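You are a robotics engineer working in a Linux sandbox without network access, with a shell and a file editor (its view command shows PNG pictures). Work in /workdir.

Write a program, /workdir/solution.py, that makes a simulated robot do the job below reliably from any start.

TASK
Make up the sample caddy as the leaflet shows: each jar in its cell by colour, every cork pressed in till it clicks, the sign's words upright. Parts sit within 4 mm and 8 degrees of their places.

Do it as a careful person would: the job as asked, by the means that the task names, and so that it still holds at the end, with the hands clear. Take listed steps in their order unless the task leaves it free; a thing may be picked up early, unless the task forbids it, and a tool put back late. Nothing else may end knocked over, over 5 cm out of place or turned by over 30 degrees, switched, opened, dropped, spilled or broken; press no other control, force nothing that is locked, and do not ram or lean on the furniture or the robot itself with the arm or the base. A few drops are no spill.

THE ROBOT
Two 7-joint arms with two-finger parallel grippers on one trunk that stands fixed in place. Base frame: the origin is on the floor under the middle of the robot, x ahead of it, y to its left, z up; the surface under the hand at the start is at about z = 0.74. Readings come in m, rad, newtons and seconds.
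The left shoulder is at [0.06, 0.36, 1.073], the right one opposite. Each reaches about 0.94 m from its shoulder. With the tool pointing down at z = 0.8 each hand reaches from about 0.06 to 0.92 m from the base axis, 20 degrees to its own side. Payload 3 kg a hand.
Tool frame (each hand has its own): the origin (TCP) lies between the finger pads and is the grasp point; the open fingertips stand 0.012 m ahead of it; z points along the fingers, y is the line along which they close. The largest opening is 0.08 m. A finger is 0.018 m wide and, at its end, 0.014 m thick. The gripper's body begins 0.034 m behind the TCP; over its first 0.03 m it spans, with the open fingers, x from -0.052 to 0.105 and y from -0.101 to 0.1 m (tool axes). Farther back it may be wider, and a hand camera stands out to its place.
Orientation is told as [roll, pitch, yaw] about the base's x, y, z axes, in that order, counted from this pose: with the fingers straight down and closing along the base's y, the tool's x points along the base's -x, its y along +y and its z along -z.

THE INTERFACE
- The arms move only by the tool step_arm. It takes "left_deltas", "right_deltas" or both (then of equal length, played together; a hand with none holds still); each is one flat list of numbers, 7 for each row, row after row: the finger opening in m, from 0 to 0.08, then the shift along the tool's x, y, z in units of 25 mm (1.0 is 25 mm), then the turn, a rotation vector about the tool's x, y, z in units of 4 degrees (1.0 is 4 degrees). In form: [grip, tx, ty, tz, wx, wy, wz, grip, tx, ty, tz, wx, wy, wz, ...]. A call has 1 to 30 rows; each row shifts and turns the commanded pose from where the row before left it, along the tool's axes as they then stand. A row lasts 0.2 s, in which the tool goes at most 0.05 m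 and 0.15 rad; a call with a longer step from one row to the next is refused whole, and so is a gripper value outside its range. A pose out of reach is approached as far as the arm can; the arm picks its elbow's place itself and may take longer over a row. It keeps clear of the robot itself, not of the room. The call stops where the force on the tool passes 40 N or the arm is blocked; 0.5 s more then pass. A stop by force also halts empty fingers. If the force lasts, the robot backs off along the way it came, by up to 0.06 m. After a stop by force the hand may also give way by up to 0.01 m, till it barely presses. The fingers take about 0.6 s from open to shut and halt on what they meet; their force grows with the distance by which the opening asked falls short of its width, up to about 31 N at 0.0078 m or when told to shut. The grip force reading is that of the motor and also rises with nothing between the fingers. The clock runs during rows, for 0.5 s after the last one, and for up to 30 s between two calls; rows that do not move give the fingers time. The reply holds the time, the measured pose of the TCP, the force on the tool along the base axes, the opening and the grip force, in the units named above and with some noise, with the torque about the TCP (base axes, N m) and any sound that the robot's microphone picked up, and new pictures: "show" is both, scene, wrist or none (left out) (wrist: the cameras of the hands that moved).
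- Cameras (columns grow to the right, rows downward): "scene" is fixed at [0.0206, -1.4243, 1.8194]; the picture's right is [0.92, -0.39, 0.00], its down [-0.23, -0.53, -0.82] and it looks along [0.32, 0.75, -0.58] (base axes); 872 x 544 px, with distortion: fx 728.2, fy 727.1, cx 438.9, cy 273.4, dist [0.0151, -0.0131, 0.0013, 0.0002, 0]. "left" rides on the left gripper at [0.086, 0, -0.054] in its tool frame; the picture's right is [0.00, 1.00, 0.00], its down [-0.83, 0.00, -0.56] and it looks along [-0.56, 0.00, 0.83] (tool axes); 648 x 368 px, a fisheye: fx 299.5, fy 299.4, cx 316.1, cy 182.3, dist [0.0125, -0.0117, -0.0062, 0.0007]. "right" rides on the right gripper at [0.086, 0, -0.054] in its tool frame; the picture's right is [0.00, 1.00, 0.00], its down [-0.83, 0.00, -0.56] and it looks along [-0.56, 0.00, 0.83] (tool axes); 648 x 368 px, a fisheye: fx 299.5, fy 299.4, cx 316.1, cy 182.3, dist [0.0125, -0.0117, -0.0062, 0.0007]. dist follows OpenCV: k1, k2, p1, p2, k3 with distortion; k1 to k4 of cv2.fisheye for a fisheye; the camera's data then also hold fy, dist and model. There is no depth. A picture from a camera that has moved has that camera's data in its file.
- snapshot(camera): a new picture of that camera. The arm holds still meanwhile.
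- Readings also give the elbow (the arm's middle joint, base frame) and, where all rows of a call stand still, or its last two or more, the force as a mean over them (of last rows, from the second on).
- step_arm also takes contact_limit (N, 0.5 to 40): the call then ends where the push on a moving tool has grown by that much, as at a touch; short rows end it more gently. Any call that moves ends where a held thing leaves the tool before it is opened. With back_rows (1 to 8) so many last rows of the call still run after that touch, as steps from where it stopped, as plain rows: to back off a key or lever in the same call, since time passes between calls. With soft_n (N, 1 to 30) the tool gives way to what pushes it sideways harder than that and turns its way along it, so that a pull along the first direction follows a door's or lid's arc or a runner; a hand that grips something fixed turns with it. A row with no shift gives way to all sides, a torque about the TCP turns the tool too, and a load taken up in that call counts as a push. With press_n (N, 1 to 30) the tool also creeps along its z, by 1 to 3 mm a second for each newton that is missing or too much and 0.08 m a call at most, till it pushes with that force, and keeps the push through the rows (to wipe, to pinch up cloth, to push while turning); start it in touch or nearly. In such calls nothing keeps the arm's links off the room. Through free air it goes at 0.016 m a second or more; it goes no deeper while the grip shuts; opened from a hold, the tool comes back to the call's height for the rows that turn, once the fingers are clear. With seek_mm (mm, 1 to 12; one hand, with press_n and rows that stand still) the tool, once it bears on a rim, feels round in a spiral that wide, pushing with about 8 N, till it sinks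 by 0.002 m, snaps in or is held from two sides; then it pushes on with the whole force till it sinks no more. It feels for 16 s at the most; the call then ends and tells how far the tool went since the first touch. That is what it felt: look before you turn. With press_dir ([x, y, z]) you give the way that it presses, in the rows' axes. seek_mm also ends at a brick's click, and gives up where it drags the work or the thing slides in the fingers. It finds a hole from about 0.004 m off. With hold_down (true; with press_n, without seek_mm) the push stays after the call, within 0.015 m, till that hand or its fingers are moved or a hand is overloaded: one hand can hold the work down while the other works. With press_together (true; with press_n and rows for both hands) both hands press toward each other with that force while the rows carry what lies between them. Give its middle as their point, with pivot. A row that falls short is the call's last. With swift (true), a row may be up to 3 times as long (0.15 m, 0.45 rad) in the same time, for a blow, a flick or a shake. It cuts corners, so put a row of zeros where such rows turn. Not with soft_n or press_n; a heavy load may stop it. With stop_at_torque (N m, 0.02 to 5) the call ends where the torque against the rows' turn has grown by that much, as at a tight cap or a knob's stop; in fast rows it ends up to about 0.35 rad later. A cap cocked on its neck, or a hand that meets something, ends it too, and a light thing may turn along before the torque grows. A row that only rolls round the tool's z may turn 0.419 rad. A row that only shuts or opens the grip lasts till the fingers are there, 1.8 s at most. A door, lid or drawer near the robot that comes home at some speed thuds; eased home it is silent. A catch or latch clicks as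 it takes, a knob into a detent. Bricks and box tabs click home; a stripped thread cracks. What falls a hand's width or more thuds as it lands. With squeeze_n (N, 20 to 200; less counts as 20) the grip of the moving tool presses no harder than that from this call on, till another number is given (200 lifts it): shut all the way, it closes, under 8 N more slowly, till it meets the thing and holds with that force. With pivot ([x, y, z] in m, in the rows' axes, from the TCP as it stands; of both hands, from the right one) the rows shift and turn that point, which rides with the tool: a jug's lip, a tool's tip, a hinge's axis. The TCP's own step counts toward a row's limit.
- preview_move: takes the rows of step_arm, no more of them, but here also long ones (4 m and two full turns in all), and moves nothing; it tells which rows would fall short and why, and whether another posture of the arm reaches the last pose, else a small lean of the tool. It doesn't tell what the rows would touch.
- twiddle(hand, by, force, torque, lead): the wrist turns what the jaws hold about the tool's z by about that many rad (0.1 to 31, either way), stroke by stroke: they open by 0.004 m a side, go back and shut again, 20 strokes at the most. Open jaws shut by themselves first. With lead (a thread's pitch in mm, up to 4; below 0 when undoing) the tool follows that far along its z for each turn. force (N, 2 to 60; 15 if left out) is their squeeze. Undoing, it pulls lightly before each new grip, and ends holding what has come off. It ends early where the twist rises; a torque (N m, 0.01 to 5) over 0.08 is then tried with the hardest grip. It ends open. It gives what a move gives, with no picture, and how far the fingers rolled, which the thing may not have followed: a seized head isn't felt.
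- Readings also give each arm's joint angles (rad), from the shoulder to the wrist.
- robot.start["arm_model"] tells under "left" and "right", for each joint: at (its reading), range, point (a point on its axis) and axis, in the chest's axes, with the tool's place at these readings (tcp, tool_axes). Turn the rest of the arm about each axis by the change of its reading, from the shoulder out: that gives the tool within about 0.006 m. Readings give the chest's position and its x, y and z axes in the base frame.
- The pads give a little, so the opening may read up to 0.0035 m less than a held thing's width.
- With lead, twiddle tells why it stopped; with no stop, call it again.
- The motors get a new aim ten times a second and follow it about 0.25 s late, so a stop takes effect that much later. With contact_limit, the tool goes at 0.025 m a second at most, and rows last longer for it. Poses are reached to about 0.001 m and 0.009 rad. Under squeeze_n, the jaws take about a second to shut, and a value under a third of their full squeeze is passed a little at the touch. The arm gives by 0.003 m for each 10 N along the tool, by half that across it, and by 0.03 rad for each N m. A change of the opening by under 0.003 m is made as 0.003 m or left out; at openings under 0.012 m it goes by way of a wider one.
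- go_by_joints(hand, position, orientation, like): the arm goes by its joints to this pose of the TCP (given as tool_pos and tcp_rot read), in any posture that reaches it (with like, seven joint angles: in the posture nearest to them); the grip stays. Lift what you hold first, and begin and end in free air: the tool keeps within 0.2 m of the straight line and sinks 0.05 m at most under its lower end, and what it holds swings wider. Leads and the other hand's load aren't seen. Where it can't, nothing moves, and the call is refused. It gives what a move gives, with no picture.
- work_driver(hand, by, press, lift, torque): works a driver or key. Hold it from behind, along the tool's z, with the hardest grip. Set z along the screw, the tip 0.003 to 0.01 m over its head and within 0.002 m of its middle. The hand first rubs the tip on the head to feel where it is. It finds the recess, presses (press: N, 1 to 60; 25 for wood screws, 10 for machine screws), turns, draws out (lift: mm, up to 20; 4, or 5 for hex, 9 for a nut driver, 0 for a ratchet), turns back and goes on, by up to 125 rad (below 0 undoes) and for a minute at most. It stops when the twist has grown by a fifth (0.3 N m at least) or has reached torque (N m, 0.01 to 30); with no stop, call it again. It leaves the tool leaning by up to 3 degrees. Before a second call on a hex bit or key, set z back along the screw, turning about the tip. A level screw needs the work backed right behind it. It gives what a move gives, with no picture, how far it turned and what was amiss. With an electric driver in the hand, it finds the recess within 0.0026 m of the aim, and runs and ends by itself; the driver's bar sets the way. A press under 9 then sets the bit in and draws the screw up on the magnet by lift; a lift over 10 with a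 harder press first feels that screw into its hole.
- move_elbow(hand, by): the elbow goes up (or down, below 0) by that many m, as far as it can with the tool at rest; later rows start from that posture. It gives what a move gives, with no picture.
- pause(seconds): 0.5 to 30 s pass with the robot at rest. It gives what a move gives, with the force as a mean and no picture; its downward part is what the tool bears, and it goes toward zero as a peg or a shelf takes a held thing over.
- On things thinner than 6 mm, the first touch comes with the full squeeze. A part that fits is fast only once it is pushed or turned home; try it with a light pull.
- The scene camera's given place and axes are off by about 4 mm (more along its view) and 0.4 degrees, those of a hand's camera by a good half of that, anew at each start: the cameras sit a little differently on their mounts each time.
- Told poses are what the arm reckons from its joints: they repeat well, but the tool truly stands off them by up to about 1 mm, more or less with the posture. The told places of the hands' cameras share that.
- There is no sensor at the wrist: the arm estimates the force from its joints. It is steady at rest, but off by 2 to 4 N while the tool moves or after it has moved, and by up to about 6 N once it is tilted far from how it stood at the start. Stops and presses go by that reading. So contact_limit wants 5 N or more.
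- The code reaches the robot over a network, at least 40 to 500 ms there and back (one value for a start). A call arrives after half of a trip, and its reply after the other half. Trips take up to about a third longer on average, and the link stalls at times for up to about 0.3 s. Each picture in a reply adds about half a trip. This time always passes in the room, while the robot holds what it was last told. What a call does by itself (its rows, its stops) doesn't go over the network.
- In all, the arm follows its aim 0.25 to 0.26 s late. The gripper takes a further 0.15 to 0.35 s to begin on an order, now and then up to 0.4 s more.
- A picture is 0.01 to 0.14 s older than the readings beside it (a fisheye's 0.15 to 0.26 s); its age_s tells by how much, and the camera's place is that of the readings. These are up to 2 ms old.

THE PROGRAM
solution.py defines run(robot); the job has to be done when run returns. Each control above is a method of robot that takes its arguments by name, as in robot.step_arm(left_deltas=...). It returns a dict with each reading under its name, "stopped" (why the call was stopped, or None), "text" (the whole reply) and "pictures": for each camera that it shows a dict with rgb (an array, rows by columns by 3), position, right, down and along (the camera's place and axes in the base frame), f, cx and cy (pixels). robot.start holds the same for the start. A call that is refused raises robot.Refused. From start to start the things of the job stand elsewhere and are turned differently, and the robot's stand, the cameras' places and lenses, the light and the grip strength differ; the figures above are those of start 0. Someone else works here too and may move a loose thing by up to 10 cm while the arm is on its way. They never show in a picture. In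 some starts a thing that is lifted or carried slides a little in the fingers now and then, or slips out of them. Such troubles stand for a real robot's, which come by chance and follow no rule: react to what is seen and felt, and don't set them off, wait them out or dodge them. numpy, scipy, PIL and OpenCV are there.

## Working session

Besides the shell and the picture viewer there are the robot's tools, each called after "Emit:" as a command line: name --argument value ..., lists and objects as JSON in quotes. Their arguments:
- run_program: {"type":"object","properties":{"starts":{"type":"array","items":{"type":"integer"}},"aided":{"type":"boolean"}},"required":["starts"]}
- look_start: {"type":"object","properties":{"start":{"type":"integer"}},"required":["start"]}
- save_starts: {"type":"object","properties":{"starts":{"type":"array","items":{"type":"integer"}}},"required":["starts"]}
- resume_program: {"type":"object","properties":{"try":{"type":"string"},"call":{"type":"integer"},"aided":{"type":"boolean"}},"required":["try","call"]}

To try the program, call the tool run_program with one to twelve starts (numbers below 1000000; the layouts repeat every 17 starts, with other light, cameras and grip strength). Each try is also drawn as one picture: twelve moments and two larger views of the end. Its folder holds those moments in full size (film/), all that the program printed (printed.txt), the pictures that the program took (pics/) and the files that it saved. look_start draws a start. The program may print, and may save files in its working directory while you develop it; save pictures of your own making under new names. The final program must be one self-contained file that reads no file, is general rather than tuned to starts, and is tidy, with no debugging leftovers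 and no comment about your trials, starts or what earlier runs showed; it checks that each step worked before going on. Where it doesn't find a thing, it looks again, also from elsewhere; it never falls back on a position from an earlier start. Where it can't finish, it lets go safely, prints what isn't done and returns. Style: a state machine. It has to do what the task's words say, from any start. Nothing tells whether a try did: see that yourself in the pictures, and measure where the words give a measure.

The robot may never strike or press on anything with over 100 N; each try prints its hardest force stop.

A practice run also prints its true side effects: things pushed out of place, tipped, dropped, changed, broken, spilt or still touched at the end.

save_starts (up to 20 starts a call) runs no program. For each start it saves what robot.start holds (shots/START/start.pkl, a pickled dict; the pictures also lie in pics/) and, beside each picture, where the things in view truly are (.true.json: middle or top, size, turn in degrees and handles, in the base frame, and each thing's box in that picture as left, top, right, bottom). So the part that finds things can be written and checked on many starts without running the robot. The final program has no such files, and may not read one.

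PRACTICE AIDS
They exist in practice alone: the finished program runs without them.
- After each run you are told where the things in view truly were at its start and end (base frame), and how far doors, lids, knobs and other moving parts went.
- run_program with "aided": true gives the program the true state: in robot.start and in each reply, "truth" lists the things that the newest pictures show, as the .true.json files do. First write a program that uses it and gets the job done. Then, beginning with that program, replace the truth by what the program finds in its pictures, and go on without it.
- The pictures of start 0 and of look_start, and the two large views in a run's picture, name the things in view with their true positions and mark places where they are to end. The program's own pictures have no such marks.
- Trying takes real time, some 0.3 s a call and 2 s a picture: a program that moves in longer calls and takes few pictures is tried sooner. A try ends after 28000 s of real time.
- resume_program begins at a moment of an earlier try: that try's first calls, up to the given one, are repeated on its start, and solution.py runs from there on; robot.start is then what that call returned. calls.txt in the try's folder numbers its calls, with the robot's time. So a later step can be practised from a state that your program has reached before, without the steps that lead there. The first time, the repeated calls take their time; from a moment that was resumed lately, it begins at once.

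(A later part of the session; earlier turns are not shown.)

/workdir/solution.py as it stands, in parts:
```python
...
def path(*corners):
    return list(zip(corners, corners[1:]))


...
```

```bash
cd /workdir; cat src/j_job.py; cat dev/build.sh dev/hook.py dev/rec.py
```

```text
# ------------------------------------------------------------------ the job

class State(enum.Enum):
    """Each state is run by the method of Job that bears its name."""
    SURVEY = enum.auto()
    BRING_CADDY = enum.auto()
    CALIBRATE = enum.auto()
    FETCH_RACK = enum.auto()
    LIFT_SIGN = enum.auto()
    CHOOSE = enum.auto()
    FIND = enum.auto()
    PICK_CORK = enum.auto()
    MAKE_WAY = enum.auto()
    TAKE = enum.auto()
    STAND_UP = enum.auto()
    INSERT = enum.auto()
    PRESS = enum.auto()
    CHECK = enum.auto()
    RETURN_RACK = enum.auto()
    RECOVER = enum.auto()
    GIVE_UP = enum.auto()
    FINISH = enum.auto()
    END = enum.auto()


class Job(Worker):
    WORK_SPOT = (0.40, 0.02)
    RACK_WITHIN = 0.845
    PATIENCE = 10
    TIME_LIMIT = 3000

    def __init__(self, robot):
        super().__init__(robot)
        self.part, self.arm = None, self.right
        self.rack_trail, self.surveys = [], 0
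        self.resume, self.troubles, self.given_up = None, collections.Counter(), set()

    def run(self):
        state = State.SURVEY
        while state is not State.END:
            try:
                state = getattr(self, state.name.lower())()
            except Trouble as trouble:
                state = self.after(trouble, state)

    def after(self, trouble, state):
        """The state that follows a trouble."""
        if state in (State.SURVEY, State.BRING_CADDY, State.CALIBRATE):
            self.resume = State.SURVEY
        elif state in (State.FETCH_RACK, State.LIFT_SIGN, State.RETURN_RACK):
            self.resume = state
        elif state is not State.RECOVER:
            self.resume = State.CHOOSE
        self.troubles[self.resume, self.part] += 1
        if self.troubles[self.resume, self.part] <= self.PATIENCE:
            return State.RECOVER
        print(f"Giving up: {trouble}.")
        return State.GIVE_UP if self.resume is State.CHOOSE and state is not State.GIVE_UP else State.FINISH

    def holder(self, thing):
        return next((arm for arm in self.rig.arms if arm.load is thing), None)

    def idle_arm(self, point):
        """Of the hands that are empty, the one whose shoulder is nearest to a point."""
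        return min(self.rig.arms, key=lambda arm: (arm.load is not None, np.linalg.norm(arm.shoulder - point)))

    def usual_arms(self, thing):
        """Jars stand on the left and all else on the right."""
        return (self.left, self.right) if thing.shape is JAR else (self.right, self.left)

    # ---- making ready

    def survey(self):
        scene = self.scene
        scene.overview = views = self.look_over(self.surveys)
        self.surveys += 1
        scene.area = find_table(views)
        if scene.area is None:
            raise Trouble("the table is not seen")
        (rack_score, rack), (board_score, board) = find_boards(views, scene.area)
        caddy_score, caddy = find_caddy(views, scene.area)
        if rack_score < 0.45 or caddy_score < 0.55:
            raise Trouble("the caddy or the rack is not seen")
        scene.set_rack(rack)
        scene.set_caddy(caddy)
        self.rack_trail = [origin(rack)]
        scene.room = [(room_shape(scene.area), np.eye(4))]
        scene.see_leaflet(views)
        scene.boards = [board] if board_score > 0.4 else []
        for jar in scene.jars.values():
            scene.see_jar(jar, views)
        return State.BRING_CADDY

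    def work_place(self):
        """A free place for the caddy near the middle, not close under a shoulder and well away from jars that lie."""
        scene = self.scene
        for room in ((0.08, 0.125), (0.072, 0.108)):
            spots = free_spots(scene.overview, (0.30, 0.56, -0.36, 0.36), room, self.WORK_SPOT)
            if len(spots):
                cost = np.linalg.norm(spots[:, :2] - self.WORK_SPOT, axis=1)
                for arm in self.rig.arms:
                    cost += 3 * np.maximum(0, 0.39 - np.linalg.norm((spots - arm.shoulder)[:, :2], axis=1))
                for jar in scene.jars.values():
                    if jar.sure and angle(jar.pose[:3, 2], Z) > 40:
                        cost += 2 * np.maximum(0, 0.14 - CADDY.distance(apply(turn(Z, 90), jar.centre - spots)))
                return frame(spots[cost.argmin()]) @ turn(Z, -90)
        raise Trouble("there is no room for the caddy")

    def bring_caddy(self):
        """Sets the caddy down where both hands reach it, with the sign's slot at the back."""
        scene, caddy = self.scene, self.scene.caddy
        if (abs(wrapped(heading(caddy.pose[:3, 0]) + 90)) < 10 and origin(caddy.pose)[0] < 0.47
                and abs(origin(caddy.pose)[1]) < 0.15):
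            return State.CALIBRATE
        goal = self.work_place()
        options = []
        for arm, wall, flip, tilt in itertools.product(self.rig.arms, (-0.060, 0.0525), (0, 180), (0, 15, -15)):
            grip = face_grip((0.008, wall, CADDY_TOP - 0.008), flip, tilt)
            if arm.reaches(goal @ grip) and self.can_grasp(arm, caddy.pose @ grip, 0.05, caddy):
                options.append((-abs(tilt) - 100 * max(0.68, arm.stretch(caddy.pose @ grip))
                                - 0.01 * abs(arm.wrist_turn(goal @ grip)), (arm, grip)))
        if not options:
            raise Trouble("the caddy offers no grip")
        arm, grip = best(options)[1]
        self.make_room(arm)
        arm.opening = 0.05
        scene.see_caddy(self.fly(arm, backed(caddy.pose @ grip, 0.09), look=True))
        self.close_on(arm, caddy, caddy.pose @ grip, (0.006, 0.028))
        start, end = arm.aim, goal @ inverse(arm.hold)
        across = moved(start, origin(goal) - origin(caddy.pose))
        for height in (0.042, 0.08):
            route = [moved(pose, height * Z) for pose in (start, across, end)]
            if min(gap((CADDY, pose @ arm.hold), scene.bodies(caddy)) for pose in arm.way(route, 0.02)) > 0.008:
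                break
        arm.creep(route[0], 30)
        arm.go(*route[1:], moved(end, 0.012 * Z), step=0.025)
        arm.creep(moved(end, -0.001 * Z), 14)
        arm.release(0.05)
        arm.go(backed(arm.aim))
        scene.set_caddy(goal)
        return State.CALIBRATE

    def calibrate(self):
        """Each camera learns how it sits on its hand, from three looks at the caddy."""
        scene, caddy = self.scene, self.scene.caddy
        for arm in sorted(self.rig.arms, key=lambda each: np.linalg.norm(origin(each.aim) - caddy.centre)):
            self.make_room(arm)
            arm.opening = 0.08
            views = []
            for yaw in (150, 75, -10):
                views += self.fly(arm, looking_at(apply(caddy.pose, (0, 0, CADDY_TOP)), -yaw * arm.outward, 0.17), True)
            rough = settle(CADDY, caddy.pose, views, 0.012, (-3, 0, 3))[1]
            mount, pose = fit_mount(CADDY, rough, views)
            if min(match(CADDY, pose, [view])[0] for view in views) < 0.72:
                raise Trouble("the looks at the caddy disagree")
            arm.mount = mount
            scene.set_caddy(pose)
        return State.FETCH_RACK

    def fetch_rack(self):
        """Draws the rack near if the sign stands out of reach."""
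        spot = origin(self.scene.rack.pose)
        if spot[0] > self.RACK_WITHIN:
            self.slide_rack([np.r_[self.RACK_WITHIN - 0.01, spot[1:]]])
        return State.LIFT_SIGN

    def lift_sign(self):
        """The sign stands in the way of a hand that takes the dividers, so it is picked up early."""
        sign = self.scene.sign
        if sign.in_rack is not None:
            self.make_room(self.right)
            self.take_from_rack(sign, sign_grip(self.right.outward), PLATE_WIDTHS)
            self.draw_out(self.right, 0.035)
        return State.CHOOSE

    # ---- a part's way into the caddy

    def choose(self):
        waiting = (part for part in self.scene.parts if part.stage is not Stage.DONE and part not in self.given_up)
        self.part = part = next(waiting, None)
        if part is None:
            return State.RETURN_RACK
        if self.rig.reply["time_s"] > self.TIME_LIMIT:
            return State.GIVE_UP
        if self.holder(part):
            self.arm = self.holder(part)
            return State.INSERT
        if part.stage is not Stage.LOOSE:
            return State.PRESS
        if part.sure or part.in_rack is not None:
            return State.TAKE
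        return State.PICK_CORK if part.shape is CORK and part.pose is None and self.scene.loose_corks else State.FIND

    def find(self):
        """Looks for the part: first about the place where it was, then over the table, each time from elsewhere."""
        scene, part = self.scene, self.part
        if part.pose is not None:
            spot, part.pose = np.r_[part.centre[:2], TABLE + 0.02], None
            arm = self.idle_arm(spot)
            self.make_room(arm)
            arm.opening = 0.08
            views = self.look_about(arm, spot)
        else:
            arm = self.usual_arms(part)[part.searches % 3 == 2]
            self.free(arm)
            part.searches += 1
            views = self.look_over_side(arm, part.searches - 1)
        if part.shape is JAR:
            scene.see_jar(part, views)
        elif part.shape is CORK:
            scene.see_corks(views)
        if not part.sure and not (part.shape is CORK and scene.loose_corks):
            raise Trouble(f"the {part.name} is not found")
        return State.CHOOSE

    def pick_cork(self):
        """Any cork fits any jar, so the likeliest one that is plain to grip comes next."""
        corks = self.scene.loose_corks
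        cork = next((cork for arm, cork in itertools.product(self.usual_arms(self.part), corks)
                     if self.round_grip(arm, cork)), corks[0])
        corks.remove(cork)
        self.part.seen_at(cork.pose)
        return State.TAKE

    def make_way(self):
        """Gets at a jar or a cork that is far off or hemmed in, if need be by sliding the rack aside."""
        scene, part = self.scene, self.part
        self.arm = arm = min(self.rig.arms, key=lambda each: np.linalg.norm(each.shoulder - part.centre))
        self.free(arm)
        views = self.look_about(arm, part.centre, 0.2)
        scene.see_leaflet(views)
        scene.see_round(part, views)
        part.hard_grips += 1
        in_the_way = not self.round_grip(arm, part) and (
            scene.on_rack(part) or part.hard_grips > 1 or not self.cramped_grip(arm, part))
        if in_the_way and (trail := self.way_for_rack(arm, part)):
            start = origin(scene.rack.pose)
            riders = [thing for thing in (part, *scene.loose_corks) if scene.on_rack(thing)]
            self.rack_trail += [start, trail[0]]
            self.slide_rack(trail)
            for thing in riders:
                thing.pose = moved(thing.pose, origin(scene.rack.pose) - start)
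            self.free(arm)
        self.take_round(arm, part)
        return State.STAND_UP

    def take(self):
        scene, part = self.scene, self.part
        part.insertions = 0
        if part.in_rack is not None:
            self.arm = arm = self.right
            self.free(arm)
            if part is scene.spoon:
                self.take_from_rack(part, face_grip((0, 0, 0.094), 180), (0.002, 0.013))
            else:
                self.take_from_rack(part, face_grip((0, 0, 0.037), 180), PLATE_WIDTHS)
            self.draw_out(arm, 0.035 if part is scene.spoon else 0.02)
        elif part.shape in (JAR, CORK):
            arm = next((each for each in self.usual_arms(part) if self.round_grip(each, part)), None)
            if arm is None:
                return State.MAKE_WAY
            self.arm = arm
            self.free(arm)
            self.take_round(arm, part)
            if angle(part.pose[:3, 2], Z) > 12:
                return State.STAND_UP
        else:
            arm, grasp = self.arm, part.pose @ face_grip((0, 0, part.shape.height - 0.003), 180)
            arm.opening = 0.02
            self.fly(arm, backed(grasp))
            self.close_on(arm, part, grasp, (0.001, 0.013))
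            self.draw_out(arm, 0.035)
        return State.INSERT

    def stand_up(self):
        """A jar or a cork that is held aslant is set down, to be taken anew from above."""
        self.set_down(self.arm)
        self.part.set_downs += 1
        if self.part.set_downs > 3:
            raise Trouble(f"the {self.part.name} does not stand up")
        return State.TAKE

    def insert(self):
        scene, arm, part = self.scene, self.arm, self.part
        self.make_room(arm)
        if part.shape is CORK:
            part.seat = inverse(scene.caddy.pose) @ scene.jars[part.colour].pose @ ON_JAR
        seat = self.seat_of(arm, part)
        if seat is None or (part.shape in (JAR, CORK) and part.insertions > 1):
            return State.STAND_UP
        if part.shape in DIVIDERS and part.insertions:
            self.square_up(arm, part)
        home = self.hover(arm, part, seat)
        part.insertions, part.presses, self.rig.clicked = part.insertions + 1, 0, False
        if part is scene.sign:
            self.start_in_slot(arm, part, home)
        else:
            self.line_up(arm, moved(home, part.entry * Z))
        self.sink(arm, part, home)
        arm.release(arm.width + 0.01)
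        part.stage = Stage.PUT_IN
        arm.go(moved(arm.aim, 0.05 * Z))
        return State.PRESS

    def press(self):
        """Dividers and corks are pressed home; the other parts sink by their weight."""
        part = self.part
        if part.stage is Stage.PUT_IN and part.shape in (*DIVIDERS, CORK):
            part.presses += 1
            height = self.tamp(self.arm, part, 30 if part.shape is CORK else 10 * part.presses)
            part.pose = moved(self.scene.caddy.pose @ part.seat, height * Z)
            if height < -0.004:
                part.stage = Stage.LOOSE
                raise part.missed("is not in its place")
            if height > 0.0025 or (part.shape is CORK and not self.rig.clicked and part.presses < 3):
                part.stage = Stage.PUT_IN if part.presses < 3 else Stage.LOOSE
                raise Trouble(f"the {part.name} is not home")
        part.stage = Stage.PRESSED
        return State.CHECK

    def check(self):
        """Looks whether the part sits in its place."""
        scene, arm, part = self.scene, self.arm, self.part
        arm.opening = 0.08
        part.pose = scene.caddy.pose @ part.seat
        for yaws in ((-40, -20, 0), (20, 40, 0), (-90, -110, -70)):
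            views = self.look_at(arm, part.centre, [yaw * arm.outward for yaw in yaws], 0.17)
            scene.see_caddy(views)
            score, pose = settle(part.shape, part.pose, views, 0.004, others=scene.near(part))
            if score > 0.45:
                part.pose, part.stage = pose, Stage.DONE
                return State.CHOOSE
        part.stage = Stage.LOOSE
        raise part.missed("is not in its place")

    # ---- troubles, and the end

    def recover(self):
        """Gets the hands clear, and looks anew for the caddy or the rack if they have moved."""
        scene = self.scene
        for arm in self.rig.arms:
            if arm.load in (scene.caddy, scene.rack):
                arm.creep(moved(arm.aim, Z * (TABLE - lowest([arm.load.body]) - 0.002)), 14)
                arm.release(0.032)
            if origin(arm.aim)[2] < 0.93:
                arm.creep(moved(arm.aim, 0.05 * Z), 25)
        if self.resume is not State.SURVEY:
            for thing, height, update in ((scene.caddy, TABLE, scene.set_caddy), (scene.rack, BOARD, scene.set_rack)):
                if not thing.sure:
                    arm = self.idle_arm(thing.centre)
                    self.make_room(arm)
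                    score, pose = scan(thing.shape, levelled(thing.pose, height), self.look_about(arm, thing.centre))
                    if score < 0.35:
                        raise Trouble(f"the {thing.name} is not found")
                    update(pose)
        return self.resume

    def give_up(self):
        """Leaves a part out, and a jar's cork with it, and goes on with the rest."""
        self.given_up |= {self.part} | {cork for cork in self.scene.corks if cork.colour == self.part.colour}
        if self.holder(self.part):
            self.set_down(self.holder(self.part))
        return State.CHOOSE

    def return_rack(self):
        if np.linalg.norm(self.rack_trail[0] - origin(self.scene.rack.pose)) > 0.02:
            self.slide_rack(self.rack_trail[::-1])
        return State.FINISH

    def finish(self):
        missing = [part.name for part in self.scene.parts if part.stage is not Stage.DONE]
        if missing:
            print("Not done:", ", ".join(missing))
        for arm in self.rig.arms:
            with contextlib.suppress(Trouble):
                if arm.load:
                    self.set_down(arm)
                self.park(arm)
        return State.END


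def run(robot):
    Job(robot).run()
#!/bin/bash
cd /workdir; cat src/[a-z]_*.py > solution.py
if [ "$1" != final ]; then cat dev/hook.py >> solution.py; fi
if [ -n "$2" ]; then cat $2 >> solution.py; fi
python3 -m py_compile solution.py && wc -l solution.py
# ---- dev hook (appended to the program while developing)
import sys, os, time, traceback
sys.path.insert(0,'/workdir/dev')
from rec import Rec
_RESUME=None; _LOG=[None]; _T0=time.process_time(); _J=[None]
def log(*a):
    j=_J[0]; r=j.rig.robot if j else None
    s='[%3d %5.1f c%.0f] '%(getattr(r,'n',0), j.rig.reply['time_s'] if j else 0, time.process_time()-_T0)+' '.join(str(x) for x in a)
    _LOG[0].write(s+'\n'); _LOG[0].flush()
def _f(v,n=1): return '['+' '.join('%.*f'%(n,x) for x in np.ravel(v))+']'
def _p(P): return 'None' if P is None else _f(origin(P)*1000)+' tilt %.1f yaw %.1f'%(angle(P[:3,2],Z),heading(P[:,0]))
def _true(thing):
    j=_J[0]; key={'caddy':'caddy','jar':'jar','cork':'cork','spoon':'spoon','sign':'sign','divider':'divider'}
    k=[v for kk,v in key.items() if kk in thing.name.split(' of ')[0]]
    tr=[t for t in j.rig.reply.get('truth',[]) if k and k[0] in t['name']]
    if not tr: return ''
    t=min(tr,key=lambda t:np.linalg.norm(thing.centre-t['centre'])); d=(thing.centre-t['centre'])*1000
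    return ' | vs truth %s tilt %s yaw %s'%(_f(d),t['tilt'],t['yaw']) if np.linalg.norm(d)<40 else ''
def _wrap(owner,name,after=None,before=None):
    f=getattr(owner,name) if not isinstance(owner,dict) else owner[name]
    def g(*a,**k):
        c=before(*a,**k) if before else None
        r=f(*a,**k)
        if after: after(r,c,*a,**k)
        return r
    if isinstance(owner,dict): owner[name]=g
    else: setattr(owner,name,g)
def _play(r,c,rig,ways,look=False,**o):
    t=rig.reply; ex=[l for l in t['text'].split('\n') if not l.startswith(('time_s','left_','right_','chest','left joints','right joints','pictures','stops so far'))]
    for arm,w in ways.items():
        log('  play',arm.side[0],len(w),'L' if look else '',{k:v for k,v in o.items() if k!='press_dir'} or '',_f(origin(arm.pose)*1000),'err',_f((origin(arm.pose)-origin(arm.aim))*1000),_f(np.degrees(rotation_vector(arm.pose[:3,:3]@arm.aim[:3,:3].T)),2),'w %.1f'%(arm.width*1000),'F',t[arm.side+'_ft_force'],'j3 %.1f'%arm.joints[2],_true(arm.load) if arm.load else '')
    ex=[l[:110].replace('the force on the tool changed by as much as was asked;','TOUCH').split(' the commanded pose')[0] for l in ex if l]
    if ex: log('    TEXT',ex)
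_wrap(Rig,'play',_play)
_wrap(globals(),'settle',lambda r,c,shape,pose,*a,**k: log('    settle %.2f'%r[0],_p(r[1]),'moved',_f((origin(r[1])-origin(pose))*1000)))
_wrap(globals(),'find_round',lambda r,c,*a,**k: log('    round %.2f'%r[0],_p(r[1])))
_wrap(globals(),'fit_mount',lambda r,c,*a,**k: log('    mount',_f(origin(r[0])*1000,2),_f(np.degrees(rotation_vector(r[0][:3,:3])),2),_p(r[1])))
_wrap(globals(),'find_corks',lambda r,c,*a,**k: [log('    cork %.2f'%s,_p(P)) for s,P in r])
def _sl(r,c,j,arm,views,*a,**k):
    d=inverse(c); h=inverse(arm.pose)@r; t=Thing(arm.load.name,arm.load.shape,r); log('  see_load',len(views),t.name,'score %.2f'%match(*t.body,views,others=j.near(arm.load))[0],'slid',_f((apply(h,t.shape.centre)-apply(c,t.shape.centre))*1000),_f(np.degrees(rotation_vector((h@d)[:3,:3]))),_true(t),'| was',_true(arm.load)[11:])
_wrap(Scene,'see_load',_sl,lambda j,arm,*a,**k: arm.hold)
_wrap(Scene,'see_round',lambda r,c,j,t,*a,**k: log('  see_round',t.name,r,_p(t.pose),_true(t)))
_wrap(Job,'cramped_grip',lambda r,c,j,arm,t: log('  cramped',r and ('lean %.0f>%.0f st %.3f open %.0f ends %d'%(angle((t.pose@r[0])[:3,2],-Z),heading((t.pose@r[0])[:3,2]),arm.stretch(t.pose@r[0]),r[1]*1000,by_its_ends(r[0])))))
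_wrap(Job,'way_for_rack',lambda r,c,j,*a: log('  way_for_rack',r and _f((r[-1]-origin(j.scene.rack.pose))*1000)))
_wrap(Scene,'see_caddy',lambda r,c,j,*a,**k: log('  see_caddy',_true(j.caddy)))
_wrap(Arm,'swivel_to',lambda r,c,a,s: log('  swivel',a.side,'%.2f -> %.2f got %.2f'%(c,s,a.joints[2]),_f((origin(a.pose)-origin(a.aim))*1000)),lambda a,s:a.joints[2])
for _n in ('tamp','pass_sign','sink','watch','start_in_slot','square_up','set_down','slide_rack'):
    if hasattr(Job,_n): _wrap(Job,_n,lambda r,c,*a,_n=_n,**k: log('  <',_n,r if _n=='tamp' else ''),lambda *a,_n=_n,**k: log('  >',_n))
for _s in State:
    _n=_s.name.lower()
    if hasattr(Job,_n) and _n!='choose': _wrap(Job,_n,None,lambda j,_n=_n: log('==',_n,j.part.name if j.part else ''))
Job.TIME_LIMIT=1700
_ti=Trouble.__init__
def _tinit(s,*a): log('TROUBLE',*a); _ti(s,*a)
Trouble.__init__=_tinit
def run(robot,logfile='log.txt'):
    _LOG[0]=open(logfile,'w')
    j=Job(Rec(robot,_RESUME) if logfile=='log.txt' else robot); _J[0]=j
    try: j.run()
    except Exception:
        log(traceback.format_exc()); print('EXC',traceback.format_exc().splitlines()[-1][:200])
    log('END')
"""dev only: records replies so that a run can be replayed offline"""
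import pickle, time, cv2, numpy as np
def pack(r):
    r=dict(r)
    if r.get('pictures'):
        r['pictures']={k:{**v,'rgb':cv2.imencode('.png',np.asarray(v['rgb']),[cv2.IMWRITE_PNG_COMPRESSION,1])[1]} for k,v in r['pictures'].items()}
    return r
def unpack(r):
    r=dict(r)
    if r.get('pictures'):
        r['pictures']={k:{**v,'rgb':cv2.imdecode(v['rgb'],1)} for k,v in r['pictures'].items()}
    return r
class Rec:
    def __init__(s,robot,resume=None):
        s._old=[]; start=robot.start
        if resume:
            s._old=[l for l in load(resume[0]) if 'refused' not in l[2]][:resume[1]+1]; start=unpack(s._old[0][2])
        s._r=robot; s.start=start; s.Refused=robot.Refused; s._f=open('log.pkl','wb'); s.n=0; s.last=start; s.diverged=[]
        pickle.dump(('start',{},pack(start),time.time()),s._f); s._f.flush()
    def __getattr__(s,name):
        f=getattr(s._r,name)
        def call(**kw):
            if s.n+1<len(s._old):
                s.n+=1; l=s._old[s.n]; pickle.dump(l,s._f); s._old[s.n]=None
                for k,v in kw.items():
                    if k.endswith('deltas') and (len(v)!=len(l[1].get(k,[])) or np.abs(np.subtract(v,l[1][k])).max()>.02): s.diverged.append(s.n); print('diverged',s.n) if len(s.diverged)<3 else 0
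                s.last=unpack(l[2]); return s.last
            try: r=f(**kw)
            except s.Refused as e:
                pickle.dump((name,kw,{'refused':str(e)},time.time()),s._f); s._f.flush(); raise
            s.n+=1; s.last=r
            pickle.dump((name,kw,pack(r),time.time()),s._f); s._f.flush()
            return r
        return call
def load(run):
    out=[]
    with open(run+'/log.pkl','rb') as f:
        while True:
            try: out.append(pickle.load(f))
            except EOFError: return out
```

```bash
cd /workdir; cat > dev/build.sh <<'E'
#!/bin/bash
cd /workdir; cat src/[a-z]_*.py > solution.py
if [ "$1" != final ]; then cat dev/rec.py >> solution.py; grep -v -e '^sys.path.insert' -e '^from rec import' dev/hook.py >> solution.py; fi
if [ -n "$2" ]; then cat $2 >> solution.py; fi
python3 -m py_compile solution.py && wc -l solution.py
E
cat dev/kin.py | head -60; cat dev/resume.sh; bash dev/build.sh dev; rm -rf src_v5; cp -r src src_v5; df -h /workdir | tail -1; du -sh runs
```

```text
"""dev: recorded survey, then a perfect kinematic robot with blind perception; catches planning errors"""
import sys,os; sys.path.insert(0,'/workdir/dev'); os.environ['OPENBLAS_NUM_THREADS']='1'
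import numpy as np, copy
from scipy.spatial.transform import Rotation as R
from rec import load,unpack
class Kin:
    class Refused(Exception): pass
    def __init__(s,run,upto,g):
        s.L=load(run)[:upto+1]; s.start=unpack(s.L[0][2]); s.n=0; s.upto=upto; s.g=g; s.shut={'left':0,'right':0}; s.r=None; s.rows=0; s.was={}
    def pose(s,h): return s.g['frame'](s.r[h+'_tool_pos'],R.from_euler('xyz',s.r[h+'_tcp_rot']).as_matrix()@np.diag([-1.,1,-1]))
    def pic(s,h):
        p=dict(s.start['pictures'][h]); c=s.pose(h)@s.cit[h]
        p.update(position=c[:3,3],right=c[:3,0],down=c[:3,1],along=c[:3,2]); return p
    def snapshot(s,camera): return {'pictures':{camera:s.pic(camera)}}
    def go_by_joints(s,hand,position,orientation,like):
        r=s.r=dict(s.r); s.n+=1; r['text']=''; r['stopped']=None; r[hand+'_joint angles']=like; r['time_s']+=1.5; return r
    def step_arm(s,**k):
        s.n+=1
        if s.n<=s.upto:
            s.r=unpack(s.L[s.n][2]); s.cit={a.side:a.camera_in_tool for a in s.g['_J'][0].rig.arms}; return s.r
        r=s.r=dict(s.r); r['truth']=[]; r['text']=''; r['stopped']=None; r['pictures']={}
        for a in s.g['_J'][0].rig.arms:
            h=a.side
            if h+'_deltas' not in k: continue
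            P=a.aim; q=a.joints; rows=np.reshape(k[h+'_deltas'],(-1,7)); assert len(rows)<=30
            for w in rows:
                assert np.linalg.norm(w[1:4])<=2.0001 and np.linalg.norm(w[4:])*np.radians(4)<=.15, w
                P=P@s.g['frame'](w[1:4]*.025,R.from_rotvec(np.radians(w[4:]*4)).as_matrix())
                q=a.chain.solve(P,q); st=a.chain.strain([P],[q],s.g['_J'][0].scene.room or [s.g['_J'][0].rig.other(a).hand])
                if st>.6: s.g['log']('  !! UNREACH',h,P[:3,3].round(3),round(st,2),q.round(2))
            r[h+'_joint angles']=list(q)
            r[h+'_tool_pos']=list(P[:3,3]); r[h+'_tcp_rot']=list(R.from_matrix(P[:3,:3]@np.diag([-1.,1,-1])).as_euler('xyz'))
            r[h+'_gripper_width']=w[0] if w[0]>0 else s.shut[h]
            if w[0]>0 and s.was.get(h)==0: s.shut[h]=0
            s.was[h]=w[0]
            if 'show' in k: r['pictures'][h]=s.pic(h)
        r['time_s']+=len(rows)*.2+1
        if 'press_n' in k: r['text']='heard: snap'
        return r
def kin(run,upto=4,logfile='/tmp/kin.txt',extra=None):
    g={'__name__':'sol'}; src='/workdir/solution.py'; exec(compile(open(src).read(),src,'exec'),g)
    rb=Kin(run,upto,g); rb.name=run; J=g['Job']
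    exec(open('/workdir/dev/kin_stubs.py').read(),g|{'rb':rb,'g':g})
    if extra: extra(g)
    g['run'](rb,logfile); return g
if __name__=='__main__':
    for run in sys.argv[1:]:
        f='/tmp/kin_%s.txt'%run; g=kin('/workdir/runs/'+run,logfile=f)
        L=open(f).read().splitlines(); print(run,L[-1],'unreach',sum('UNREACH' in l for l in L),'standups',sum('== stand_up' in l for l in L),'swivels',sum(' swivel ' in l for l in L),'makeway',sum('== make_way' in l for l in L),'done',sum('== check' in l for l in L),'troubles',sum('TROUBLE' in l for l in L))
#!/bin/bash
# usage: resume.sh 008_start3 38
echo "_RESUME=('/workdir/runs/$1',$2)" > /tmp/res.py; bash /workdir/dev/build.sh dev /tmp/res.py
2234 solution.py
/dev/vda        252G  5.7G   76G   8% /
3.8G	runs
```

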